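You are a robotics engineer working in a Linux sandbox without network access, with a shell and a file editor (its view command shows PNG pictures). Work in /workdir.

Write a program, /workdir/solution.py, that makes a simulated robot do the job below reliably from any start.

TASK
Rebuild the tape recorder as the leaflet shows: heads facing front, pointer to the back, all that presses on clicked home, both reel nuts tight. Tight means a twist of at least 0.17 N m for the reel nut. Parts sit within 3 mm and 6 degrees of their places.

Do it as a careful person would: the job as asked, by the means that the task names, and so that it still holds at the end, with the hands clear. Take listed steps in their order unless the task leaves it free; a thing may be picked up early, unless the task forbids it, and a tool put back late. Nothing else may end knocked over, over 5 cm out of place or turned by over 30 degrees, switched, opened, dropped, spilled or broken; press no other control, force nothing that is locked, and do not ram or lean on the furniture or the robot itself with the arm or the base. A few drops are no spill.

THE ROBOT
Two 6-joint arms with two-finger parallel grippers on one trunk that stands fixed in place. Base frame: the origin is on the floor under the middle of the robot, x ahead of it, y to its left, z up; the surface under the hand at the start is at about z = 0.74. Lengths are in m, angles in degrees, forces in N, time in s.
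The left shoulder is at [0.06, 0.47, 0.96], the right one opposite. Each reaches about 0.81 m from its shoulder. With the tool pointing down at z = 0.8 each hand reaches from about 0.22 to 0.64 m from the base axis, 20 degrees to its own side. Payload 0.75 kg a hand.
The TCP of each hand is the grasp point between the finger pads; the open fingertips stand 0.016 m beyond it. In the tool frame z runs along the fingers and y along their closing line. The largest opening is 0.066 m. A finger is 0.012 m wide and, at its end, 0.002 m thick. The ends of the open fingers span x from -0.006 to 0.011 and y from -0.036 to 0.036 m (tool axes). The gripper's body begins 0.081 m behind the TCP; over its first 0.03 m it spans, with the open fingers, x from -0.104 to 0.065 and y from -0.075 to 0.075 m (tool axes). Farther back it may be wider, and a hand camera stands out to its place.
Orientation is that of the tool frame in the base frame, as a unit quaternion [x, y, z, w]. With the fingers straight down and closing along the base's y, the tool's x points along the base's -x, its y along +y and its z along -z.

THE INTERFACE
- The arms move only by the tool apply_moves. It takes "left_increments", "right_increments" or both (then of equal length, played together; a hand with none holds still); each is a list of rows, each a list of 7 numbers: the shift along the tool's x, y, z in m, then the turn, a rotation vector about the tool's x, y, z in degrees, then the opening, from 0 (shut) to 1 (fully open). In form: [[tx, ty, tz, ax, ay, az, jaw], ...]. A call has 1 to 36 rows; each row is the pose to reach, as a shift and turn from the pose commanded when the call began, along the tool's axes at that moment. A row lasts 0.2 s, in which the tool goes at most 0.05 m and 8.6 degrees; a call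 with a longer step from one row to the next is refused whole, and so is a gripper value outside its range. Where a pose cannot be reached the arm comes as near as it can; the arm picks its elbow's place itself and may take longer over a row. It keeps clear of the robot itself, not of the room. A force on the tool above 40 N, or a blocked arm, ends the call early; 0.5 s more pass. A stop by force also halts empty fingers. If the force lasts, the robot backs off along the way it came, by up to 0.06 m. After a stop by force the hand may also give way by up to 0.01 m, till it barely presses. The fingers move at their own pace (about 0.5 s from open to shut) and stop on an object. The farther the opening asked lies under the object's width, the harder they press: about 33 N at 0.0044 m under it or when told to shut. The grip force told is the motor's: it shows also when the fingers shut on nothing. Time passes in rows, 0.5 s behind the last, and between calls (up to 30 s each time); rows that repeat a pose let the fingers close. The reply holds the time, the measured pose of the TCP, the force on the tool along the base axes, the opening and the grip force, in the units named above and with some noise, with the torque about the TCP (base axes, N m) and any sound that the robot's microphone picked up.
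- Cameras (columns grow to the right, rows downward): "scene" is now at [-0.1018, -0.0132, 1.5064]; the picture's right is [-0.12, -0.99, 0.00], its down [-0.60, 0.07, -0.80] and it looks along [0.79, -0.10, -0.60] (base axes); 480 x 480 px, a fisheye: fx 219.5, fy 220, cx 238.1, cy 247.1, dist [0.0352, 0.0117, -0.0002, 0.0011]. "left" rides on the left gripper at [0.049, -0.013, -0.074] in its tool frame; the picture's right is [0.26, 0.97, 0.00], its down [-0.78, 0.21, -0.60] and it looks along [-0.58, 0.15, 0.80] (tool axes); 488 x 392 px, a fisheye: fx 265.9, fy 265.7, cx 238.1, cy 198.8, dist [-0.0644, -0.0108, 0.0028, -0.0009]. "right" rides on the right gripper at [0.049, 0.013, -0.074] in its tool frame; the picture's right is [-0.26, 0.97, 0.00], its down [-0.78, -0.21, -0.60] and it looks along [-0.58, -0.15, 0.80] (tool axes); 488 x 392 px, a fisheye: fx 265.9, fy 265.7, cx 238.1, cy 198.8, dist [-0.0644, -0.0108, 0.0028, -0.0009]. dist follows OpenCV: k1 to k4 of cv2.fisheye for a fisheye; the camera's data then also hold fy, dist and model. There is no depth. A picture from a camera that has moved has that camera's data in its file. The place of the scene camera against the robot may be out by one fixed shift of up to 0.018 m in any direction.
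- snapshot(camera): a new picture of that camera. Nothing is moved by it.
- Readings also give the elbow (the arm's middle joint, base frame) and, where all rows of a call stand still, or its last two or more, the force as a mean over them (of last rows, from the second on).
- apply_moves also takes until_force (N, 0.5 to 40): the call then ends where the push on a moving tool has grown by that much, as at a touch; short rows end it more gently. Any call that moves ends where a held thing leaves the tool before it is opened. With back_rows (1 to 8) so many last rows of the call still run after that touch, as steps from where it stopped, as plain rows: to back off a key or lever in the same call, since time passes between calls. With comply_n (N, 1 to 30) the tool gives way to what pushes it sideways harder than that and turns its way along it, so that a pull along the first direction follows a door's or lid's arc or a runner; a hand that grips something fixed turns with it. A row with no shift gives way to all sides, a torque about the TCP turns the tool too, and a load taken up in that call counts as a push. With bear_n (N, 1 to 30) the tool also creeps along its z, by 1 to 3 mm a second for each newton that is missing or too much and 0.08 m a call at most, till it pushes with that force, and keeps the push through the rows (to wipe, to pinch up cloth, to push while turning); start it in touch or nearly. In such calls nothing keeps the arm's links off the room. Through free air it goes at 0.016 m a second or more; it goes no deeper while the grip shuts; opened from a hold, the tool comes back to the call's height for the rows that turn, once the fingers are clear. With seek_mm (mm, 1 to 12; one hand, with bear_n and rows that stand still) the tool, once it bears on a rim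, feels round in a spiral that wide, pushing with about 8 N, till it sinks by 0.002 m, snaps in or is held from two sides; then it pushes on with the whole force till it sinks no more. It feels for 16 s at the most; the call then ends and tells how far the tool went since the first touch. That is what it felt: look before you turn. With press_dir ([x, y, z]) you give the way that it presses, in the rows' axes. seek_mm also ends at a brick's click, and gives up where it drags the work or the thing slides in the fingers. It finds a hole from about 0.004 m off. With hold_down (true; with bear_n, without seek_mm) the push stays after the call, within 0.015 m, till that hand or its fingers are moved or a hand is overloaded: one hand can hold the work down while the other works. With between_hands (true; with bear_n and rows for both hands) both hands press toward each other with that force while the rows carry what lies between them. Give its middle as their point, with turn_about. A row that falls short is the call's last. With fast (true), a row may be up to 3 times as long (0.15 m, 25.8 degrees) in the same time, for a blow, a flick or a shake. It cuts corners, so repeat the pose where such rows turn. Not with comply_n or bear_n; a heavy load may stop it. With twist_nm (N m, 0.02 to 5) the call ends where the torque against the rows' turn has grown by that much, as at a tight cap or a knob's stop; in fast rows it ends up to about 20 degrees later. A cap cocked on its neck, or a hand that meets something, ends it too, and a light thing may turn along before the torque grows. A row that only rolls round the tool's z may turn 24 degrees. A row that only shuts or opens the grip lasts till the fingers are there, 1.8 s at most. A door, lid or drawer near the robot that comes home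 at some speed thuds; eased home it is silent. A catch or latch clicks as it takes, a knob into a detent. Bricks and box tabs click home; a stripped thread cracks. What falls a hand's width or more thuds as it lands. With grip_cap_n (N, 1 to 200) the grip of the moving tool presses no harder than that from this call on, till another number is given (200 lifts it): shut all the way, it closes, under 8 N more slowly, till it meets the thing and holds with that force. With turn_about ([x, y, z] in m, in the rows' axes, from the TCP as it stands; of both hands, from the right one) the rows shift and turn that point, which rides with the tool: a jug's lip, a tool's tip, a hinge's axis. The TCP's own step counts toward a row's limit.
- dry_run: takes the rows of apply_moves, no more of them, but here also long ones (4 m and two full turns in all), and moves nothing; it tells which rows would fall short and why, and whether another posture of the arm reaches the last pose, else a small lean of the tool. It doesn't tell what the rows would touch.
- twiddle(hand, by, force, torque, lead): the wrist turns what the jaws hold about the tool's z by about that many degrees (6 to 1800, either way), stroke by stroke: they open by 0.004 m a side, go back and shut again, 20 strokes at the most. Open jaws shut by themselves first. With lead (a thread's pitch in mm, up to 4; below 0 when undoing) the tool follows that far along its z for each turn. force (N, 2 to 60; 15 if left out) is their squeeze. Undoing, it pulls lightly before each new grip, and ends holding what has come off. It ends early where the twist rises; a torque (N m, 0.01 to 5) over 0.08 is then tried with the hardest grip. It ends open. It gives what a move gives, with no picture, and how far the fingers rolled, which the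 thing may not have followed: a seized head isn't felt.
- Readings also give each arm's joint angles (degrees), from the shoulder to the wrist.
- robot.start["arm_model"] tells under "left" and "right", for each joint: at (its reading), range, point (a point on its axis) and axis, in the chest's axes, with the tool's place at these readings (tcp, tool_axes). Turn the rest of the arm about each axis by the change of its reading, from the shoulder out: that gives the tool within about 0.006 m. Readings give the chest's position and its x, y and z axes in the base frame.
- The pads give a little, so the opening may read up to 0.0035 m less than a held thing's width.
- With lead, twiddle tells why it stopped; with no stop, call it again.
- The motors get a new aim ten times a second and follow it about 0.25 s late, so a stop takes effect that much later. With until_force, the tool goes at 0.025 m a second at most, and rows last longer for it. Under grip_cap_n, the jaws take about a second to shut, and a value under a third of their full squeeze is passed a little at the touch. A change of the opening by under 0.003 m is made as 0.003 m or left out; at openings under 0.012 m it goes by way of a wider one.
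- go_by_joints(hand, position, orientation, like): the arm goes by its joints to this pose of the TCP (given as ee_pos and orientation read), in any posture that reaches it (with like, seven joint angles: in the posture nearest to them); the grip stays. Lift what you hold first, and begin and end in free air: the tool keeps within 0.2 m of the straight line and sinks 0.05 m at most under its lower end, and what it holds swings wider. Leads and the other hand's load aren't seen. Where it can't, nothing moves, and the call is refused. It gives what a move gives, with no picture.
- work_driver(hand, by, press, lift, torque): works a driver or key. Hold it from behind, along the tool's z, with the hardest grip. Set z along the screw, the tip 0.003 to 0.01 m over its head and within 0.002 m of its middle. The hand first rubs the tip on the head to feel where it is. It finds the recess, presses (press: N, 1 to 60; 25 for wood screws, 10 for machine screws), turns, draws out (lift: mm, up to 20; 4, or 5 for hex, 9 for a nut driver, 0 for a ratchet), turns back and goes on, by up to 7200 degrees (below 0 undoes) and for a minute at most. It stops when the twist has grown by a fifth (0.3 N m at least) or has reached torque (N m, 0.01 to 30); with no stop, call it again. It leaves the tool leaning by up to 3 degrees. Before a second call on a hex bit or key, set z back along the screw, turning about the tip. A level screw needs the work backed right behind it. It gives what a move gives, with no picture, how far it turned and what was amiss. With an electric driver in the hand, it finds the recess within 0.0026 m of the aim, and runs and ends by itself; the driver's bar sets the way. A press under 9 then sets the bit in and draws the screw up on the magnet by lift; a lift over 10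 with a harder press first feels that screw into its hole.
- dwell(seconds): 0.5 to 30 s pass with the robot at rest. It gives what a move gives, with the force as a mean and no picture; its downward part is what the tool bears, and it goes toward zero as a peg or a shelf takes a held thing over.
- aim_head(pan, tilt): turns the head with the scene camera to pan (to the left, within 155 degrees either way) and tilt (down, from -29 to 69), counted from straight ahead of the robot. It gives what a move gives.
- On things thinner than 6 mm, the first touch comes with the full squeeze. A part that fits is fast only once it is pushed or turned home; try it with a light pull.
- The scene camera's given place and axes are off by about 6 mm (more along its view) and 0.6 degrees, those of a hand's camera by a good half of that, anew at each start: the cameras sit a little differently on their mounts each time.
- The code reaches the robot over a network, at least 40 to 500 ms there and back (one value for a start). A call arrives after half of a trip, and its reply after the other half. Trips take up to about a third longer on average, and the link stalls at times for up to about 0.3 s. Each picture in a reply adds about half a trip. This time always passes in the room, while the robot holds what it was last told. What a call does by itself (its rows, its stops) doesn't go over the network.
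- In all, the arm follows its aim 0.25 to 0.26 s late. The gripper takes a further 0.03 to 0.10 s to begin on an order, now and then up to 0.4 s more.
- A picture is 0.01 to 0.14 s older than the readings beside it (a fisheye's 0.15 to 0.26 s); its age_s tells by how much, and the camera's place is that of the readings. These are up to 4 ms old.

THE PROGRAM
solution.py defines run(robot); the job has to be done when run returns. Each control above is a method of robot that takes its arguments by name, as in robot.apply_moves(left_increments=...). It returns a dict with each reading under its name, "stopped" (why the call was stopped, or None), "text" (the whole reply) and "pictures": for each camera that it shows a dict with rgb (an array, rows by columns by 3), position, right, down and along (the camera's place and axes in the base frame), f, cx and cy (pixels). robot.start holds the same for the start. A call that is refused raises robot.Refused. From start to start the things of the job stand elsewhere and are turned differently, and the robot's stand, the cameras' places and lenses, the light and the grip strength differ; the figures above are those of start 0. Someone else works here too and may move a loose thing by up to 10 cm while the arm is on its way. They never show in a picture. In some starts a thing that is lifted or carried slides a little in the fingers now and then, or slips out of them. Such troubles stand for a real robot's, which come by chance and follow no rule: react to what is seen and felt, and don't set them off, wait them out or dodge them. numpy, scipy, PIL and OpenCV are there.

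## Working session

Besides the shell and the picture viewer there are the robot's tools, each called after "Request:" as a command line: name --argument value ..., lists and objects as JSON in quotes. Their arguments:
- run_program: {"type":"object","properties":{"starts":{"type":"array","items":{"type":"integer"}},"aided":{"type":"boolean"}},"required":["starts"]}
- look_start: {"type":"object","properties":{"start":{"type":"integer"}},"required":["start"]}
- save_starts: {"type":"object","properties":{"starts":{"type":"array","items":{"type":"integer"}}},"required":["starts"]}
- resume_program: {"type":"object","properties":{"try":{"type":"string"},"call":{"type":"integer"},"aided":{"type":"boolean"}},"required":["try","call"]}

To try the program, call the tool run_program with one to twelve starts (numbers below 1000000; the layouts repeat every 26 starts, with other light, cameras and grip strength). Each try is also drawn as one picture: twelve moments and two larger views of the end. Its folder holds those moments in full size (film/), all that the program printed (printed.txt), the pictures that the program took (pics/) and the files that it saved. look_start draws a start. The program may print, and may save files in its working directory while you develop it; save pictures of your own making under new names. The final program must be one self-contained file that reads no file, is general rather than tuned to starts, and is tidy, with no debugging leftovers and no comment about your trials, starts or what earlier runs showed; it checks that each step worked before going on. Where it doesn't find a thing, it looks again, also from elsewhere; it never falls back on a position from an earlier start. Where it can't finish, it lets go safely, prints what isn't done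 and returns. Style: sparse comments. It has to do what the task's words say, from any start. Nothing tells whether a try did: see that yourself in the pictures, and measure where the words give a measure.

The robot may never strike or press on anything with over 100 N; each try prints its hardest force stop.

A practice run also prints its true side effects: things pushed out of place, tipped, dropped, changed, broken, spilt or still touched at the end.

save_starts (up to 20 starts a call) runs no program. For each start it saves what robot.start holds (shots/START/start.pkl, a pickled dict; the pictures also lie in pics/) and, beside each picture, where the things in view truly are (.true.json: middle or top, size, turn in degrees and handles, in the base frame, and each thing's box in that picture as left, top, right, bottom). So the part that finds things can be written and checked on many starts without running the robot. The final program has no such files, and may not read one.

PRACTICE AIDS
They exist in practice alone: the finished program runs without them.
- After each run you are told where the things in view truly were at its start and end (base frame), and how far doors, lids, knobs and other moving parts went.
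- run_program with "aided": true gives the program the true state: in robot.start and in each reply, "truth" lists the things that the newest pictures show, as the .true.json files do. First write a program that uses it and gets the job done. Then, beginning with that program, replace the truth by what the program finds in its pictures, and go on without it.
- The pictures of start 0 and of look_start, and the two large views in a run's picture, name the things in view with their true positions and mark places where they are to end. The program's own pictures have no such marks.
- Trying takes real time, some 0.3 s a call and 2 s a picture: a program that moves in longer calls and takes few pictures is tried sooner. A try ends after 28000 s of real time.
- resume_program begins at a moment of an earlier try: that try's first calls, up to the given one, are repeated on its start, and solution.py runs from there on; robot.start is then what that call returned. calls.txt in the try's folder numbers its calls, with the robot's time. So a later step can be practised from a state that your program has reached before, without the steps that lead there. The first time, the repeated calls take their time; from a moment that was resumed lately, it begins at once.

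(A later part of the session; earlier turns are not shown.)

View /workdir/v/a.png

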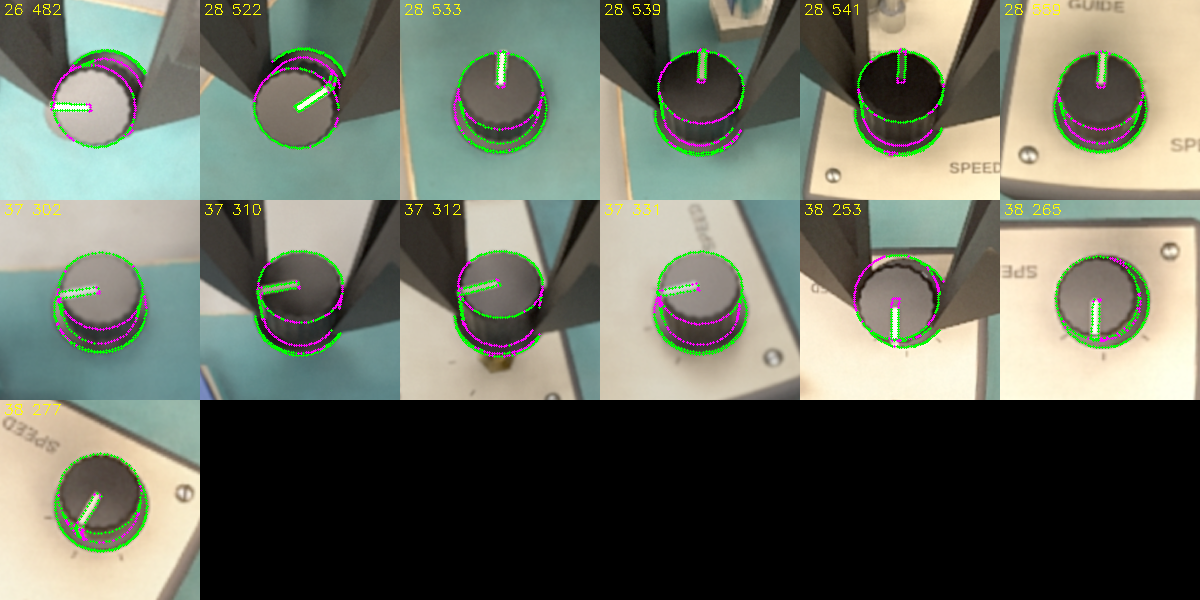

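```bash
cd /workdir && cat build.sh && wc -l src/*.py && cat src/geom.py src/models.py
```

```text
#!/bin/bash
# usage: build.sh file...   (core modules are put first, the dev wrapper last)
cd /workdir
cat src/geom.py src/solids.py src/models.py src/arm.py src/locate.py src/plan.py src/detect.py src/grips.py src/cell.py src/work.py src/devtools.py src/devwork.py "$@" src/dev.py > solution.py
python -c "import ast;ast.parse(open('/workdir/solution.py').read())"
  229 src/arm.py
  162 src/cell.py
  423 src/detect.py
   64 src/dev.py
    7 src/devtools.py
   49 src/devwork.py
   62 src/geom.py
  127 src/grips.py
   85 src/locate.py
  119 src/models.py
  119 src/plan.py
  231 src/solids.py
  260 src/work.py
 1937 total
import time

import cv2
import numpy as np
from scipy import ndimage, optimize
from scipy.spatial.transform import Rotation

MM = 1e-3
DEG = np.pi / 180
X, Y, Z = np.eye(3)


# ---------------------------------------------------------------- poses

def unit(v):
    return v / np.maximum(np.linalg.norm(v, axis=-1, keepdims=True), 1e-12)


def wrap(a):
    return (a + np.pi) % (2 * np.pi) - np.pi


def turn(v):
    return cv2.Rodrigues(np.asarray(v, float))[0]


def turn_vector(R):
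    return Rotation.from_matrix(R).as_rotvec()


def pose(p=(0, 0, 0), R=None):
    T = np.eye(4)
    T[:3, 3] = p
    if R is not None:
        T[:3, :3] = R
    return T


def inv(T):
    return pose(-T[:3, :3].T @ T[:3, 3], T[:3, :3].T)


def apply(T, p):
    return np.asarray(p) @ T[:3, :3].T + T[:3, 3]


def shifted(T, d):
    return pose(T[:3, 3] + d, T[:3, :3])


def nudged(T, d):
    """T shifted by d[:3] and turned about its own origin by d[3:], both in the outer axes."""
    return pose(T[:3, 3] + d[:3], turn(d[3:]) @ T[:3, :3])


def gap(A, B):
    """The nudge that takes A to B."""
    return np.r_[B[:3, 3] - A[:3, 3], turn_vector(B[:3, :3] @ A[:3, :3].T)]


def angle(a, b):
    return np.arccos(np.clip(unit(a) @ unit(b), -1, 1))


# ---------------------------------------------------------------- the bench, in mm

# The bench frame has its origin on the mat under the middle of the deck, x away from the robot.
DECK = 68.0
TABLE = -11.6
MAT = (-197.7, 138.0, -388.5, 388.5)
BLOCK, RACK = 9.7, 9.6
HEAD_X, HEAD_Y = -49.0, (38.0, 8.0, -22.0)
COVER_AT = (-52.0, 8.0)
POSTS = ((-30.0, 116.0), (-30.0, -116.0), (-68.0, -80.0))
SHAFT = (-86.1, 112.0)
STANDS = ((65.5, 318.0), (65.5, -318.0))
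SLOTS = ((-53.0, 252.5), (-53.0, 290.5), (-53.0, 328.5))
SPINDLES = ((52.2, 68.0), (52.2, -68.0))


def recorder():
    d = DECK
    s = [box(-110, 110, -140, 140, d - 1, d, CREAM), box(-115, 115, -145, 145, 3, d - 1, DARK, trust=0),
         box(-63.9, -39.5, -35.2, 51.1, d, d + BLOCK, GREY),
         box(-106, -80.3, -16.5, 32.5, d, d + 4.5, DARK), box(-103.3, -83, -14.1, 30.1, d + 4.5, d + 4.8, WHITE),
         round_bar(-49.4, -80, 5.8, d, d + 5.8, DARK), round_bar(-49.4, -80, 2.6, d, d + 27.7, STEEL),
         Solid(ring(*SHAFT, 7.1, d, 6), ring(*SHAFT, 7.1, d + 2.9, 6), BRASS), round_bar(*SHAFT, 2.9, d, d + 12.6, BRASS)]
    for y, paint in zip(HEAD_Y, (DARK, RED, BLUE)):
        s += [round_bar(HEAD_X, y + k, 1.6, d + BLOCK, d + BLOCK + 0.03, BLACK) for k in (-4.5, 4.5)]
        s.append(box(-69.9, -66.1, y - 8, y + 8, d, d + 0.03, paint))
    steps = [(p, 3.8, 23, 2.9, 35.2) for p in SPINDLES] + [(p, 5.8, 12.2, 2.9, 33.9) for p in POSTS]
    steps += [((COVER_AT[0], COVER_AT[1] + k), 4.7, 18.7, 2.4, 26.9) for k in (-52.1, 52.1)]
    for p, r0, z0, r1, z1 in steps:
        s += [round_bar(*p, r0, d, d + z0, STEEL), round_bar(*p, r1, d + z0, d + z1, STEEL)]
    return s + [round_bar(*p, 9.9, d, d + 0.8, DARK) for p in SPINDLES]


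BENCH = recorder() + [
    box(*MAT, TABLE, 0, WOOD, top=TEAL), box(-233, 460, -598, 598, -40, TABLE, WOOD, top=STONE, trust=0),
    box(-195.2, -178.9, -42.3, 42.3, 0, 0.05, WHITE), box(-66.3, -42.1, 238.5, 343, 0, RACK, WHITE, trust=0.3)]
BENCH += [round_bar(*p, 15, 0, 9, WHITE, trust=0) for p in STANDS]

SHEET = np.array([(0, -208, 0), (0, 208, 0), (140, 208, 272), (140, -208, 272)]) * MM
LEAFLET = [box(14 * i - 3, 150, -213, 213, 0, 27.6 * i + 22, WHITE) for i in range(11)]


def finger(s):
    """The finger on the tool's side s, with the gripper shut."""
    def section(z, x0, x1, y0, y1):
        return [(x0, s * y0, z), (x1, s * y0, z), (x1, s * y1, z), (x0, s * y1, z)]
    tip, waist = section(16, -0.65, 9.24, -0.11, 1.67), section(-37.9, -20.31, 19.7, 5.4, 25.72)
    lobe = [ring(17.96, -49.5, 9.88, s * y, 20)[:, [0, 2, 1]] for y in (7.3, 26.58)]
    return [Solid(tip, waist, BLACK), Solid(waist, section(-55.9, -26.88, 21, 7.24, 27.7), BLACK),
            Solid(*lobe, BLACK, trust=0.5),
            Solid(section(-55.9, -26, 25, 8, 27), section(-85, -26, 25, 9, 27), BLACK, trust=0)]


FINGERS = (finger(1), finger(-1))
JAW = 0.066


def fingers(opening):
    return [(FINGERS[0], pose([0, opening / 2, 0])), (FINGERS[1], pose([0, -opening / 2, 0]))]


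# ---------------------------------------------------------------- the parts, in mm, standing as they do when fitted

def spot(r, z, paint):
    return round_bar(0, 0, r, z - 0.03, z + 0.03, paint)


def head(paint):
    bulge = prism([(-8.6 - 3.5 * (1 - t * t), 7.5 * t) for t in np.linspace(-1, 1, 7)], 0.7, 16.5, STEEL)
    pins = [round_bar(0, y, 1.2, -9, 0, BRASS, n=8, trust=0.5) for y in (-4.5, 4.5)]
    return [box(-8.6, 6.1, -7.7, 7.7, 0, 17.6, paint), bulge] + pins


def reel(paint):
    def sector(r0, r1, a0, a1, z):
        return prism([(r * np.cos(a), r * np.sin(a)) for r, a in ((r0, a0), (r1, a0), (r1, a1), (r0, a1))], z, z + 0.6, paint)
    s = [round_bar(0, 0, 21.9, 0, 10.5, paint, n=32), spot(5.3, 10.5, BLACK)]
    for z in (0, 9.9):
        s += [sector(44.3, 51.1, a * DEG, (a + 12) * DEG, z) for a in range(0, 360, 12)]
        s += [sector(20, 47, (a - 17.6) * DEG, (a + 17.6) * DEG, z) for a in (0, 120, 240)]
    return s


SHAPES = {
    'black head': head(DARK), 'red head': head(RED), 'blue head': head(BLUE),
    'cover': [box(-18.7, 18.7, -62, 62, 13, 15, DARK), box(-18.7, -16.7, -62, 62, 0, 13, DARK),
              box(16.7, 18.7, -62, 62, 0, 13, DARK), box(-3.1, 3.1, -56, 56, 15, 15.3, WHITE)],
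    'pinch roller': [round_bar(0, 0, 13, 0, 13.7, DARK), round_bar(0, 0, 6.5, -0.03, 13.73, BRASS),
                     round_bar(0, 0, 3.7, -0.06, 13.76, BLACK)],
    'guide roller': [round_bar(0, 0, 9.75, z, z + 1.6, STEEL) for z in (0, 12.2)]
    + [round_bar(0, 0, 7.8, 1.6, 12.2, STEEL), round_bar(0, 0, 3.6, -0.03, 13.83, BLACK)],
    'cap': [round_bar(0, 0, 7.35, 0, 9.9, CREAM), spot(3.2, 0, GREY)],
    'knob': [round_bar(0, 0, 13.4, 0, 1.8, DARK), round_bar(0, 0, 11, 1.8, 17.1, DARK),
             spot(3.3, 0, BLACK), box(0.5, 11.3, -0.9, 0.9, 2.5, 17.4, WHITE)],
    'platform': [round_bar(0, 0, 26.1, 0, 10, STEEL), round_bar(0, 0, 25.7, 10, 12.3, DARK),
                 spot(4.25, 12.3, BLACK)],
    'red reel': reel(RED) + [round_bar(0, 0, 28, 0.6, 9.9, TAPE, n=32)], 'silver reel': reel(STEEL),
    'nut': [round_bar(0, 0, 12.2, 4.2, 13.9, DARK), round_bar(0, 0, 7.5, 0, 4.2, DARK, trust=0.3),
            spot(3.25, 13.9, BLACK)]}
BULKS = {**SHAPES, **dict.fromkeys(('red reel', 'silver reel'), [round_bar(0, 0, 51.1, 0, 10.5, STEEL)])}
POINTS = {kind: np.vstack([s.points for s in solids]) for kind, solids in SHAPES.items()}
MIDDLES = {kind: solids[0].middle * [1, 1, 0] + Z * POINTS[kind][:, 2].max() / 2 for kind, solids in SHAPES.items()}
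MIDDLES['red reel'] = MIDDLES['silver reel']
RADII = {kind: np.linalg.norm(POINTS[kind] - MIDDLES[kind], axis=1).max() for kind in SHAPES}


def seat(p, z):
    return pose(np.array([*p, DECK + z]) * MM)


# The leaflet's order: the kind, its seats, how far above its seat it meets its post (mm), and whether it clicks home.
STEPS = [(kind, [seat((HEAD_X, y), BLOCK)], 9.0, True) for kind, y in zip(('black head', 'red head', 'blue head'), HEAD_Y)] + [
    ('cover', [seat(COVER_AT, 18.4)], 8.5, True), ('pinch roller', [seat(POSTS[2], 12.2)], 21.7, False),
    ('guide roller', [seat(p, 12.2) for p in POSTS[:2]], 21.7, False), ('cap', [seat(p, 26.4) for p in POSTS], 7.5, True),
    ('knob', [seat(SHAFT, 3.2)], 9.4, True), ('platform', [seat(p, 0.8) for p in SPINDLES], 34.4, True),
    ('red reel', [seat(SPINDLES[0], 13.1)], 22.1, False), ('silver reel', [seat(SPINDLES[1], 13.1)], 22.1, False),
    ('nut', [seat(p, 23.6) for p in SPINDLES], 11.6, False)]
```

```bash
cd /workdir && cat src/arm.py
```

```text
# ---------------------------------------------------------------- arms

UPPER_ARM, ELBOW_KINK, FOREARM, HAND = np.hypot(0.3, 0.06), np.arctan2(0.06, 0.3), 0.3, 0.1997
STIFFNESS = np.array([60, 170, 230, 25, 50, 20.0])
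JOINT_LOW = np.array([-170, -95, 23, -168, 14, -170]) * DEG
JOINT_HIGH = np.array([170, 68.5, 160, 168, 120, 170]) * DEG


def about_z(a):
    return np.array([[np.cos(a), -np.sin(a), 0], [np.sin(a), np.cos(a), 0], [0, 0, 1]])


def about_y(a):
    return np.array([[np.cos(a), 0, np.sin(a)], [0, 1, 0], [-np.sin(a), 0, np.cos(a)]])


def slopes_of(function, x):
    """How the pose function(x) is nudged by each entry of x."""
    T = function(x)
    return np.stack([gap(T, function(x + 1e-5 * e)) for e in np.eye(len(x))], 1) * 1e5


class Arm:
    """One arm: its readings, its calibration against the bench and the slack of its joints."""

    def __init__(self, robot, name, bench):
        self.robot, self.name, self.side = robot, name, 1 if name == 'left' else -1
        self.shoulder = np.array(robot.start['arm_model'][name]['point'][1]) + robot.start['chest position']
        self.base = inv(bench)
        # Six joint offsets, then a nudge of the whole arm about its shoulder.
        self.errors = np.zeros(12)
        self.doubt = np.diag(np.r_[np.array([1.5, 1.5, 1.5, 4, 4, 4]) * DEG, np.array([20, 20, 8]) * MM,
                                   np.array([0.3, 0.3, 1.5]) * DEG] ** 2)
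        self.drift = np.zeros(6)
        self.jaw, self.width, self.sounds, self.parked = 1.0, 0.0, [], False
        self.read(robot.start)
        self.forget_aim(0.4)
        self.told_mount = inv(self.chain(self.q)) @ View(robot.start['pictures'][name]).T
        self.mount = self.told_mount.copy()

    def chain(self, q, links=False):
        """The tool in the base frame, as the motors tell it."""
        swing = about_z(-self.side * q[0])
        elbow = self.shoulder + swing @ about_y(q[1] + ELBOW_KINK)[:, 2] * UPPER_ARM
        fore = swing @ about_y(q[1] + q[2])
        wrist = elbow + fore[:, 2] * FOREARM
        R = fore @ about_z(-self.side * q[3]) @ about_y(q[4]) @ about_z(-self.side * q[5])
        return (elbow, wrist) if links else pose(wrist + R[:, 2] * HAND, R)

    def stand(self, errors):
        return self.base @ nudged(pose(self.shoulder), errors[6:]) @ pose(-self.shoulder)

    def place(self, q, errors=None):
        """The tool on the bench at joint readings q."""
        errors = self.errors if errors is None else errors
        return self.stand(errors) @ self.chain(q + errors[:6])

    @property
    def tool(self):
        return nudged(self.place(self.q), self.drift)

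    @property
    def gaze(self):
        """The way from the camera to the fingertips, in the tool's axes."""
        return unit(PAD - self.mount[:3, 3])

    def joints(self, tools):
        """Joint readings that put the tool at these poses; nan where they are out of reach."""
        return wrap(self.unchain(inv(self.stand(self.errors)) @ np.asarray(tools)) - self.errors[:6])

    def unchain(self, T):
        R = T[..., :3, :3]
        d = T[..., :3, 3] - R[..., 2] * HAND - self.shoulder
        heading, flat = np.arctan2(d[..., 1], d[..., 0]), np.hypot(d[..., 0], d[..., 1])
        c = ((d * d).sum(-1) - UPPER_ARM ** 2 - FOREARM ** 2) / (2 * UPPER_ARM * FOREARM)
        bend = np.arccos(np.where(np.abs(c) < 1, c, np.nan))
        lift = np.arctan2(flat, d[..., 2]) - np.arctan2(FOREARM * np.sin(bend), UPPER_ARM + FOREARM * np.cos(bend))
        ch, sh, cp, sp = np.cos(heading), np.sin(heading), np.cos(lift + bend), np.sin(lift + bend)
        M = np.stack([np.stack([ch * cp, sh * cp, -sp], -1), np.stack([-sh, ch, 0 * ch], -1),
                      np.stack([ch * sp, sh * sp, cp], -1)], -2) @ R
        return np.stack([-self.side * heading, lift - ELBOW_KINK, bend + ELBOW_KINK,
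                      -self.side * np.arctan2(M[..., 1, 2], M[..., 0, 2]), np.arccos(np.clip(M[..., 2, 2], -1, 1)),
                      -self.side * np.arctan2(M[..., 2, 1], -M[..., 2, 0])], -1)

    def reaches(self, tools, beyond=0.0):
        q = self.joints(tools)
        return ((q > JOINT_LOW - beyond * np.array([0.4, 1, 1, 0.6, 0.8, 0.4])) & (q < JOINT_HIGH + beyond * 0.15)).all(-1)

    def match(self, q, T):
        """Sharpen the rounded joint readings q with the finer tool reading T."""
        J = slopes_of(self.chain, q) * np.repeat([1 / 0.05 / MM, 1 / 0.04 / DEG], 3)[:, None]
        miss = gap(self.chain(q), T) * np.repeat([1 / 0.05 / MM, 1 / 0.04 / DEG], 3)
        return q + np.linalg.solve(J.T @ J + np.eye(6) / (0.3 * DEG) ** 2, J.T @ miss)

    def read(self, reply):
        n = self.name
        T = pose(reply[n + '_ee_pos'], Rotation.from_quat(reply[n + '_orientation']).as_matrix())
        self.q = self.match(np.array(reply[n + '_joint angles'])[[0, 1, 3, 4, 5, 6]] * DEG, T)
        self.opening, self.squeeze = reply[n + '_opening'], reply[n + '_gripper_force']
        self.force = self.base[:3, :3] @ reply.get(n + '_mean force', reply[n + '_wrist_force'])
        self.torque = self.base[:3, :3] @ reply[n + '_torque']
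        self.reply = reply
        self.sounds += [reply['heard']] if reply.get('heard') else []

    def sag(self, q):
        """What the command must add to joint angles q to hold the arm's weight."""
        out = about_z(-self.side * q[0])[:, 0]
        upper, fore, hand = np.diff([self.shoulder, *self.chain(q, True), self.chain(q)[:3, 3]], axis=0) @ out
        return np.array([0, -3.1 * (upper + fore + 0.45 * hand), -1.75 * (fore + 0.45 * hand), 0, -0.8 * hand, 0]) * DEG

    def command(self, q, lead=0, push=np.zeros(3)):
        """The pose to command so that the joints slide to q the way of `lead` and the tool pushes with a force."""
        sag = self.sag(q)
        slack = np.array([0.25, 0.2 - 0.35 * sag[1] / DEG, 0.4, 0.12, 0.08, 0.28]) * DEG
        give = slopes_of(self.chain, q)[:3].T @ (push @ self.base[:3, :3]) / STIFFNESS if push.any() else 0
        return self.chain(q + sag + lead * slack + give)

    def forget_aim(self, doubt=0.5):
        """The commanded pose isn't told: guess it from the pose."""
        self.aim, self.aim_doubt = self.command(self.q), np.full(6, (doubt * DEG) ** 2)

    def send(self, aims, jaws, **options):
        """Command these tool poses (base frame); steps that are too long are divided."""
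        path, last = [], self.aim
        for T, jaw in zip(aims, jaws):
            d = gap(last, T)
            n = int(max(np.linalg.norm(d[:3]) / 0.047, np.linalg.norm(d[3:]) / (8.2 * DEG))) + 1
            path += [(nudged(last, d * (i + 1) / n), jaw) for i in range(n)]
            last = T
        for i in range(0, len(path), 36):
            steps = [(inv(self.aim) @ T, jaw) for T, jaw in path[i:i + 36]]
            rows = [[*S[:3, 3], *(turn_vector(S[:3, :3]) / DEG), jaw] for S, jaw in steps]
            self.read(self.robot.apply_moves(**{self.name + '_increments': np.round(rows, 6).tolist()}, **options))
            self.aim, self.jaw = path[i:i + 36][-1]
            cut = self.reply['stopped'] or 'out of reach' in self.reply['text'] or 'bear_n' in options
            if cut:
                self.forget_aim()
            if self.opening < 0.7 * self.width:
                self.width = 0.0
                raise Trouble('the part slipped out of the fingers')
            if cut:
                return False
        return True

    def grip(self, opening, **options):
        if opening:
            self.width = 0.0
        self.send([self.aim], [min(opening / JAW, 1.0)], **options)

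    def follow(self, path, jaw=None, rest=1, free=True, push=np.zeros(3), **options):
        """Go through these joint readings, leading each joint by its slack."""
        aims, mark, lead = [], self.q.copy(), np.zeros(6)
        for q in path:
            moves = np.abs(q - mark) > 0.08 * DEG
            lead, mark = np.where(moves, np.sign(q - mark), lead), np.where(moves, q, mark)
            aims.append(self.command(q, lead, push))
        aims += aims[-1:] * rest
        before = self.q
        done = self.send(aims, [self.jaw if jaw is None else jaw] * len(aims), **options)
        if done and free:
            miss = path[-1] - self.q
            self.aim_doubt += (0.03 * DEG + 0.004 * np.abs(self.q - before).max()) ** 2
            gain = np.where((lead != 0) | (np.abs(miss) > 0.3 * DEG), self.aim_doubt / (self.aim_doubt + (0.18 * DEG) ** 2), 0)
            self.aim_doubt = self.aim_doubt * (1 - gain) + (gain * np.maximum(np.abs(miss) - 0.35 * DEG, 0) / 2) ** 2
            self.aim = nudged(self.aim, -slopes_of(self.chain, self.q) @ (gain * miss))
        return done

    def line(self, T, step=0.025):
        """Joint readings along the straight way to T, slowing down toward its end."""
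        start = self.tool
        d = gap(start, T)
        n = int(max(np.linalg.norm(d[:3]) / step, np.linalg.norm(d[3:]) / (7 * DEG))) + 1
        parts = np.arange(1, n + 1) / n
        if np.linalg.norm(d[:3]) / n > 0.008:
            parts = np.r_[parts[:-1], 1 - 0.3 / n, 1]
        return self.joints([nudged(nudged(start, d * p), -self.drift) for p in parts])

    def go(self, T, step=0.025, **options):
        path = self.line(T, step)
        if np.isnan(path).any():
            raise Trouble('%s hand cannot reach' % self.name)
        return self.follow(path, **options)

    def settle(self, T, tolerance, tries=4, **options):
        for _ in range(tries):
            if np.linalg.norm(gap(T, self.tool)[:3]) < tolerance:
                break
            self.go(T, **options)

    def picture(self):
        view = View(self.robot.snapshot(camera=self.name)['pictures'][self.name])
        self.q = self.match(self.q, view.T @ inv(self.told_mount))
        return self.placed(view)

    def placed(self, view):
        view.T = self.tool @ self.mount
        view.riders = [(solids, inv(self.mount) @ T) for solids, T in fingers(self.opening)]
        return view

    def find_mount(self, view):
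        """The camera sits a little differently each time: find its place from the fingers' outline."""
        view.T = self.mount
        for reach, widths in ((30, (18, 12)), (20, (10, 7)), (12, (6, 4)), (6, (3, 2)), (4, (1.5, 1))):
            edges = Edges(view, fingers(self.opening), [], reach)
            d, _ = best_nudge([edges], view.T[:3, 3], spring(3, 0.25), -gap(view.T, self.told_mount), widths)
            view.T = nudged(view.T, -d)
        self.mount = view.T

    def expected(self):
        """The camera's pose by the joints, its slopes by the calibration and how sure it is."""
        def camera(errors):
            return self.place(self.q, errors) @ self.mount
        J = slopes_of(camera, self.errors)
        return camera(self.errors), J, J @ self.doubt @ J.T + np.linalg.inv(spring(0.9, 0.22))

    def learn(self, camera, gained):
        """Take in a camera pose fitted under the expected one; `gained` is the picture's share of the stiffness."""
        guess, J, spread = self.expected()
        gain = self.doubt @ J.T @ np.linalg.inv(spread)
        self.errors = self.errors + gain @ gap(guess, camera)
        self.doubt = self.doubt - gain @ (spread - np.linalg.inv(np.linalg.inv(spread) + gained)) @ gain.T
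        self.doubt += np.diag(np.r_[np.full(6, 0.01 * DEG), np.full(3, 0.05 * MM), np.zeros(3)] ** 2)
        self.drift = gap(self.place(self.q), camera @ inv(self.mount))


class Trouble(Exception):
    """A step did not work as planned."""
```

```bash
cd /workdir && cat src/cell.py
```

```text
# ---------------------------------------------------------------- looking and moving about

HAND_POINTS = np.vstack([both_sides(TIP_POINTS, JAW), both_sides(SHANK_POINTS, JAW), BODY_POINTS])
FACINGS = np.array([facing(h * DEG, a * DEG) for h in range(-180, 180, 15) for a in (-45, -35, -25, -12, 0, 12, 25, 35, 45)])
TOUR = [np.array([x, y * side, 0]) * MM for side in (1, -1) for x, y in (
    (-170, 0), (-180, 150), (-180, 290), (-170, 420), (-40, 400), (110, 380), (130, 230), (-20, 230))]
NOOKS = [np.array(p) * MM for p in ((-50, 70, DECK), (-50, -70, DECK), (50, 70, DECK), (50, -70, DECK),
                                    (160, 110, 0), (160, -110, 0), (0, 500, 0), (0, -500, 0))]
HOLDERS = [np.array([*p, 16]) * MM for p in STANDS + SLOTS]


def touching(point, tips):
    """Tool poses of all facings that have the tool's points `tips` at a point."""
    tools = np.tile(np.eye(4), (len(FACINGS), 1, 1))
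    tools[:, :3, :3] = FACINGS
    tools[:, :3, 3] = point - (FACINGS @ np.asarray(tips)[..., None])[..., 0]
    return tools


def raised(tools, height):
    return tools + pose(Z * height) - np.eye(4)


class Cell:
    """The two arms and what is known about the bench."""

    def __init__(self, robot):
        bench = find_bench(View(robot.start['pictures']['scene']))
        self.arms, self.between = [Arm(robot, name, bench) for name in ('left', 'right')], -bench[1, 3]
        self.backdrop = [([box(195, 400, -220, 220, TABLE, 320, WHITE, trust=0)], np.eye(4))]
        self.loose, self.fitted = [], []
        self.wanted = [kind for kind, seats, _, _ in STEPS for _ in seats]
        self.last_seen = {}
        for arm in self.arms:
            view = View(robot.start['pictures'][arm.name])
            arm.find_mount(view)
            locate(arm, arm.placed(view))

    def things(self, but=None):
        return self.backdrop + [part.placed for part in self.loose + self.fitted if part is not but]

    def relief(self, but=None):
        return Relief([(BENCH, np.eye(4))] + self.things(but))

    def park(self, arm):
        if not arm.parked:
            goal = arm.base @ pose([0.33, arm.side * 0.45, 0.98], facing(0))
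            arm.follow(route(arm, goal, self.relief(), HAND_POINTS, 0.04), jaw=1.0)
            arm.parked = True

    def travel(self, arm, goal, opening=JAW, hold=None):
        for other in self.arms:
            if other is not arm:
                self.park(other)
        arm.parked = False
        if hold:
            path = route(arm, goal, self.relief(hold.part), np.vstack([HAND_POINTS, hold.outline]), 0.025)
        else:
            path = route(arm, goal, self.relief(), HAND_POINTS, 0.035)
        if not arm.follow(path, jaw=0.0 if hold else opening / JAW) and arm.reply['stopped']:
            raise Trouble('the %s hand was stopped on its way' % arm.name)
        tell(arm, 'travel miss %s' % (gap(goal, arm.tool) / U6))  #D

    def look(self, arm, hold=None):
        """A picture from the hand's camera, located on the bench."""
        view = arm.picture()
        bare = list(view.riders)
        if hold:
            view.riders.append((BULKS[hold.part.kind], inv(hold.grip @ arm.mount)))
        before = view.T  #D
        view.support = locate(arm, view, others=self.things(hold and hold.part))
        view.riders = bare
        noted_view(self, arm, view, before, hold)  #D
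        return view

    def look_at(self, p, distance, taken=()):
        """A view of a point from a handy direction that differs from those taken; None if there is none."""
        relief, options = self.relief(), []
        for arm in self.arms:
            gaze = unit(PAD + X * 0.008 - arm.mount[:3, 3])
            tools, rays = touching(p, arm.mount[:3, 3] + gaze * distance), FACINGS @ gaze
            cost = posture_cost(arm, tools) + room_cost(relief, raised(tools, -0.01), JAW) + 0.5 * arm.parked
            cost += (np.arccos(-rays[:, 2]) / (20 * DEG) - 1.1) ** 2 + 0.3 * np.nan_to_num(np.abs(arm.joints(tools) - arm.q)).max(1)
            cost += 0.5 * unit(rays * [1, 1, 0]) @ unit(p * [1, 0.6, 0])
            cost += 10 * (cast(p + Z * 0.02, -rays, [(BENCH, np.eye(4))] + self.backdrop)[3] >= 0)
            for view in taken:
                cost += 3 * np.exp(-((rays - unit(p - view.T[:3, 3])) ** 2).sum(1) / 0.2)
            options.append((cost.min(), arm, tools[cost.argmin()]))
        cost, arm, tool = min(options, key=lambda o: o[0])
        if np.isfinite(cost):
            self.travel(arm, tool)
            view = self.look(arm)
            return view if view.support else None

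    def views(self, points, distance, taken=()):
        views = []
        for p in points:
            near = [v for v in [*taken, *views] if angle(p - v.T[:3, 3], v.T[:3, 2]) < 25 * DEG]
            views += filter(None, [self.look_at(p, distance, near)])
        return views

    def take_stock(self, views, hints=()):
        """Bring the list of loose parts up to date with these views."""
        sights = [Sight(view, self.backdrop + [part.placed for part in self.fitted]) for view in views]

        def gone(part):
            chosen = [s for s in best_sights(sights, part.middle) if s.shows(part.middle, RADII[part.kind]) > 0.8]
            return chosen and max(s.worth(part.kind, part.T) for s in chosen) < 0.15 * part.evidence

        self.last_seen.update({part.kind: part.middle for part in self.loose if gone(part)})
        kept = [part for part in self.loose if not gone(part)]
        found = find_parts(sights, sorted(set(self.wanted)), kept, hints)
        tell_stock(self, kept, found)  #D
        self.loose = sort_out(kept + found, self.wanted)

    def survey(self):
        views = [self.look_at(p, 0.24) for p in TOUR]
        views = [view for view in views if view]
        if not views:
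            raise Trouble('the bench is not in sight')
        self.backdrop = [(LEAFLET, find_leaflet(views))]
        self.take_stock(views, HOLDERS)

    def inspect(self, part):
        """Find a part anew in close views."""
        views = self.views([part.middle] * 2, 0.165)
        if views:
            self.last_seen[part.kind] = part.middle
            self.loose.remove(part)
            self.take_stock(views, [part.middle])
        for other in self.loose:
            other.inspected |= np.linalg.norm(other.middle - part.middle) < 0.015

    def search(self, kind):
        """Look for a missing kind, first where it was last seen."""
        def missing():
            return all(part.kind != kind for part in self.loose)
        last, taken = self.last_seen.get(kind, NOOKS[4]), []
        points = [last] * 2 + 2 * sorted(TOUR + NOOKS, key=lambda p: np.linalg.norm(p - last))
        for i in range(0, len(points), 2):
            if not missing():
                return
            taken += self.views(points[i:i + 2], 0.22, taken)
            self.take_stock(taken[-3:], HOLDERS * (kind in HEADS + REELS))
        if missing():
            raise Lost('the %s is nowhere to be seen' % kind)

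    def choose(self, kind):
        """A loose part of this kind whose place is well known."""
        for _ in range(12):
            self.search(kind)
            part = min((p for p in self.loose if p.kind == kind), key=lambda p: (not p.inspected, p.tilt))
            if part.inspected:
                return part
            self.inspect(part)
        raise Lost('the %s cannot be made out' % kind)


class Lost(Exception):
    """The job cannot go on."""
```

```bash
cd /workdir && cat src/work.py
```

```text
# ---------------------------------------------------------------- picking and fitting

SEEN = 0.42


class Hold:
    """A part in a hand; `grip` is the tool's pose in the part's frame."""

    def __init__(self, arm, part, grip):
        self.arm, self.part, self.grip = arm, part, grip

    @property
    def T(self):
        return self.arm.tool @ inv(self.grip)

    @property
    def outline(self):
        ends = np.vstack([s.points[s.ends] for s in BULKS[self.part.kind]])
        points = ends[:, 0] + (ends[:, 1] - ends[:, 0]) * np.linspace(0, 1, 7)[:, None, None]
        return apply(inv(self.grip), points.reshape(-1, 3))

    def tool(self, frame, height=0.0, offset=(0, 0)):
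        """The tool pose that has the part over a frame."""
        return shifted(frame, [*offset, height]) @ self.grip

    def offset(self, frame):
        return self.T[:3, 3] - frame[:3, 3]

    def refit(self, view, others):
        """See how the part sits in the fingers; it may have slid."""
        play = spring((1.5, 0.2, 1.5), (0.5, 1.2, 0.7), self.arm.tool[:3, :3])
        T, share = track(view, self.part.kind, self.T, play, others)
        tell_refit(self, [(share, T)])  #D
        if share > SEEN:
            self.grip = inv(T) @ self.arm.tool


class Fitter(Cell):
    """Takes the parts to their seats."""

    def __init__(self, robot):
        super().__init__(robot)
        self.hold, self.dice = None, np.random.default_rng(0)

    def surroundings(self, part):
        return [(BENCH, np.eye(4))] + self.things(part)

    def sighted(self, part, view, stiffness):
        """Fit a part to a view; None if it isn't there."""
        T, share = track(view, part.kind, part.T, stiffness, self.surroundings(part))
        tell_part('sighted %.2f %s' % (share, gap(part.T, T) / U6), part.kind, T)  #D
        return T if share > SEEN else None

    def pick(self, part, arm, grasp, width, slack):
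        grip = inv(part.T) @ grasp
        self.travel(arm, shifted(grasp, Z * 0.035))
        view = self.look(arm)
        play = 0.02 if part.level else 1.0
        spin = 0.02 if part.kind in ROUND and part.kind != 'knob' and abs(part.T[2, 2]) > 0.9 else 3
        T = self.sighted(part, view, spring((1.5, 1.5, 0.2 + 0.3 * play), (play, play, spin)))
        if T is None:
            part.inspected = False
            raise Trouble('the %s is not where it was' % part.kind)
        part.put(T)
        grasp = T @ grip
        arm.go(shifted(grasp, Z * 0.018), jaw=min((width + slack) / JAW, 1), rest=2)
        arm.settle(shifted(grasp, Z * 0.018), 0.0012, 2)
        arm.go(grasp, 0.008, free=False)
        if np.linalg.norm(gap(grasp, arm.tool)[:3]) < 0.004:
            arm.settle(grasp, 0.0015, 2, free=False)
        part.inspected = False
        miss = gap(grasp, arm.tool)[:3]
        tell(arm, 'at the grasp %s' % (miss / MM))  #D
        if np.linalg.norm(miss) > 0.0035:
            raise Trouble('the fingers did not get round the %s' % part.kind)
        arm.grip(0)
        tell(arm, 'shut')  #D
        if not -0.005 < arm.opening - width < 0.003:
            raise Trouble('the fingers did not get hold of the %s' % part.kind)
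        arm.width = arm.opening
        d = gap(pose(PAD), inv(grasp) @ arm.tool @ pose(PAD)) * [1, 0, 1, 0, 1, 0]
        self.hold = hold = Hold(arm, part, grip @ nudged(pose(PAD), d) @ pose(-PAD))
        arm.go(shifted(arm.tool, Z * 0.016), 0.006, free=False, rest=0)
        arm.go(shifted(arm.tool, Z * 0.016))
        hold.refit(self.look(arm, hold), self.surroundings(part))

    def let_go(self):
        hold, self.hold = self.hold, None
        arm = hold.arm
        arm.follow([arm.q], free=False)
        hold.part.put(hold.T)
        arm.grip(arm.opening + DROP_GAP)
        tell(arm, 'let go')  #D
        arm.go(shifted(arm.tool, Z * 0.02), 0.007, free=False, rest=0)
        self.rise(arm, 0.015)

    def rise(self, arm, height, **options):
        path = arm.line(shifted(arm.tool, Z * height), 0.01)
        path = path[~np.isnan(path).any(1)]
        if len(path):
            arm.follow(path, **options)

    def set_down(self, frame):
        hold = self.hold
        self.travel(hold.arm, hold.tool(frame, 0.02), hold=hold)
        hold.refit(self.look(hold.arm, hold), self.surroundings(hold.part))
        hold.arm.go(hold.tool(frame, -0.001), 0.006, free=False, rest=2)
        tell(hold.arm, 'set down %s' % (hold.offset(frame) / MM))  #D
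        self.let_go()

    def peck(self, frame, entry, tries):
        """Dip the part toward its seat here and there until it sinks onto its post."""
        hold, arm = self.hold, self.hold.arm
        grid = np.stack(np.meshgrid(*[np.linspace(-0.003, 0.003, 31)] * 2), -1).reshape(-1, 2)
        belief = np.exp(-0.5 * (grid ** 2).sum(1) / 0.0009 ** 2)
        near = np.exp(-0.5 * ((grid[:, None] - grid) ** 2).sum(-1) / 0.0006 ** 2)
        lag = np.zeros(2)
        for _ in range(tries):
            aim, here = grid[(near @ belief).argmax()], hold.offset(frame)[:2]
            way = [(here, 3), (aim - lag, 3), (aim - lag, 2.5)] + [(aim - lag, z) for z in (1, -1, -3, -5.5)]
            arm.follow(arm.joints([nudged(hold.tool(frame, entry + z * MM, p), -arm.drift) for p, z in way]), free=False)
            landed = hold.offset(frame)
            tell(arm, 'peck %s aim %s landed %s' % (hold.part.kind, aim / MM, (landed - Z * entry) / MM))  #D
            if landed[2] < entry - 0.0028:
                return True
            lag += 0.3 * (landed[:2] - aim)
            belief *= 1 - 0.9 * np.exp(-0.5 * ((grid - landed[:2]) ** 2).sum(1) / 0.0005 ** 2)
        return False

    def seek(self, frame, entry):
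        hold, arm = self.hold, self.hold.arm
        arm.go(hold.tool(frame, entry + 0.003), free=False)
        arm.settle(hold.tool(frame, entry + 0.002), 0.0008, 2)
        arm.send([arm.aim] * 3, [0] * 3, bear_n=8, seek_mm=3, press_dir=list(-arm.aim[2, :3]))
        tell(arm, 'seek %s' % ((hold.offset(frame) - Z * entry) / MM))  #D
        return hold.offset(frame)[2] < entry - 0.0028

    def engage(self, frame, entry):
        """Bring the held part onto its post."""
        hold, arm = self.hold, self.hold.arm
        self.travel(arm, hold.tool(frame, entry + 0.012), hold=hold)
        for attempt in range(5):
            hold.refit(self.look(arm, hold), self.surroundings(hold.part))
            tell_part('over', hold.part.kind, hold.T)  #D
            arm.settle(hold.tool(frame, entry + 0.004), 0.001, 3)
            if self.seek(frame, entry) if attempt % 2 else self.peck(frame, entry, 8):
                return
            arm.go(shifted(arm.tool, Z * 0.012), 0.006, free=False)
            arm.settle(hold.tool(frame, entry + 0.012), 0.001, 3)
        raise Trouble('the %s does not go onto its post' % hold.part.kind)

    def push(self, arm, goal, forces):
        """Push down ever harder until something clicks."""
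        for force in forces:
            if arm.sounds.count('snap'):
                break
            done = arm.follow(arm.line(goal), push=-Z * force, free=False, rest=2)
            tell(arm, 'push %d %s' % (force, gap(goal, arm.tool)[:3] / MM))  #D
            if not done:
                break
        return 'snap' in arm.sounds

    def thumb(self, part):
        """Press a part home with the fingertips."""
        opening = 0.024 if part.kind == 'platform' else 0.0
        top = apply(part.T, MIDDLES[part.kind] * [1, 1, 2])
        tips = [4.3 * MM, 0, 0.016] - np.outer(np.sign(FACINGS[:, 2, 0].round(2)) * 4.9 * MM, X)
        tools, relief = touching(top, tips), self.relief()
        lean = (np.arccos(-tools[:, 2, 2].clip(-1, 1)) / (35 * DEG)) ** 2
        cost = np.array([posture_cost(arm, tools) + room_cost(relief, raised(tools, 0.001), opening) + lean + 0.5 * arm.parked
                         + 0.3 * np.nan_to_num(np.abs(arm.joints(tools) - arm.q)).max(1) for arm in self.arms])
        if not np.isfinite(cost.min()):
            raise Trouble('no hand can press on the %s' % part.kind)
        a, k = np.unravel_index(cost.argmin(), cost.shape)
        arm, tool = self.arms[a], tools[k]
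        self.travel(arm, shifted(tool, Z * 0.025))
        self.look(arm)
        arm.go(shifted(tool, Z * 0.02), jaw=opening / JAW, rest=3)
        arm.settle(shifted(tool, Z * 0.005), 0.001, 3)
        clicked = self.push(arm, tool, (6, 14, 20, 25))
        arm.follow([arm.q], free=False)
        self.rise(arm, 0.03, free=False)
        return arm, clicked

    def mount(self, frame, entry, clicks):
        hold, arm, part = self.hold, self.hold.arm, self.hold.part
        arm.sounds.clear()
        self.engage(frame, entry)
        axis = hold.offset(frame)[:2]
        arm.go(hold.tool(frame, -0.001, axis), 0.005, free=False)
        tell(arm, 'down %s' % (hold.offset(frame) / MM))  #D
        clicked = clicks and self.push(arm, hold.tool(frame, -0.002, axis), (8, 13, 18))
        if not clicks and hold.offset(frame)[2] > 0.002:
            self.push(arm, hold.tool(frame, -0.002, axis), (6,))
        self.let_go()
        self.check_seat(arm, part, frame)
        if clicks and not clicked:
            arm, clicked = self.thumb(part)
            self.check_seat(arm, part, frame)
        tell(arm, 'MOUNTED %s clicked %s' % (part.kind, clicked))  #D

    def check_seat(self, arm, part, frame):
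        part.put(frame)
        arm.grip(JAW)
        spin = 0.02 if part.kind in ROUND and part.kind != 'knob' else 3
        T = self.sighted(part, self.look(arm), spring((1.5, 1.5, 0.2), (0.2, 0.2, spin)))
        if T is None or np.linalg.norm(gap(frame, T)[:2]) > 0.0025:
            raise Trouble('the %s is not on its seat' % part.kind)

    def put_aside(self):
        """Leave the held part on a free spot, as it is held."""
        hold = self.hold
        kind, relief = hold.part.kind, self.relief(hold.part)
        frames = np.array([resting(kind, R @ hold.T[:3, :3], p[2] / MM, p, Z)
                           for p in free_spots(kind, relief, self.between) if p[2] < 0.001 for R in spins(24)[:, :3, :3]])
        cost = handling(hold.arm, raised(frames, 0.002), hold.grip[None], np.array([hold.arm.opening]), relief, DROP_GAP)
        self.set_down(frames[cost.argmin()])

    def recover(self):
        """Get the hands empty and off the work."""
        if self.hold and self.hold.arm.width:
            try:
                self.put_aside()
            except Trouble:
                pass
        if self.hold:
            part, p = self.hold.part, self.hold.T[:3, 3]
            part.put(pose([*p[:2], self.relief(part).height(p, 0)]))
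            self.hold = None
        for arm in self.arms:
            if not arm.parked:
                if arm.jaw == 0:
                    arm.grip(arm.opening + DROP_GAP)
                self.rise(arm, 0.03, free=False)

    def fit(self, kind, seats, entry, clicks):
        """Bring one part of this kind to one of the seats; gives that seat."""
        troubles = 0
        for _ in range(14):
            try:
                part = self.choose(kind)
                arm, grasp, release, width, final, slack = plan_move(
                    self.arms, part, seats, self.relief(), self.between, lambda shape: self.dice.random(shape) * 0.4 * troubles)
                frame = release @ inv(grasp) @ part.T
                self.pick(part, arm, grasp, width, slack)
                if not final:
                    self.set_down(frame)
                    continue
                self.mount(frame, entry * MM, clicks)
                self.loose.remove(part)
                self.fitted.append(part)
                self.wanted.remove(kind)
                return min(range(len(seats)), key=lambda i: np.linalg.norm(seats[i][:3, 3] - frame[:3, 3]))
            except Trouble as trouble:
                print('Trying again: %s.' % trouble)
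                troubles += 1
                self.recover()
        raise Lost('the %s could not be fitted' % kind)
```

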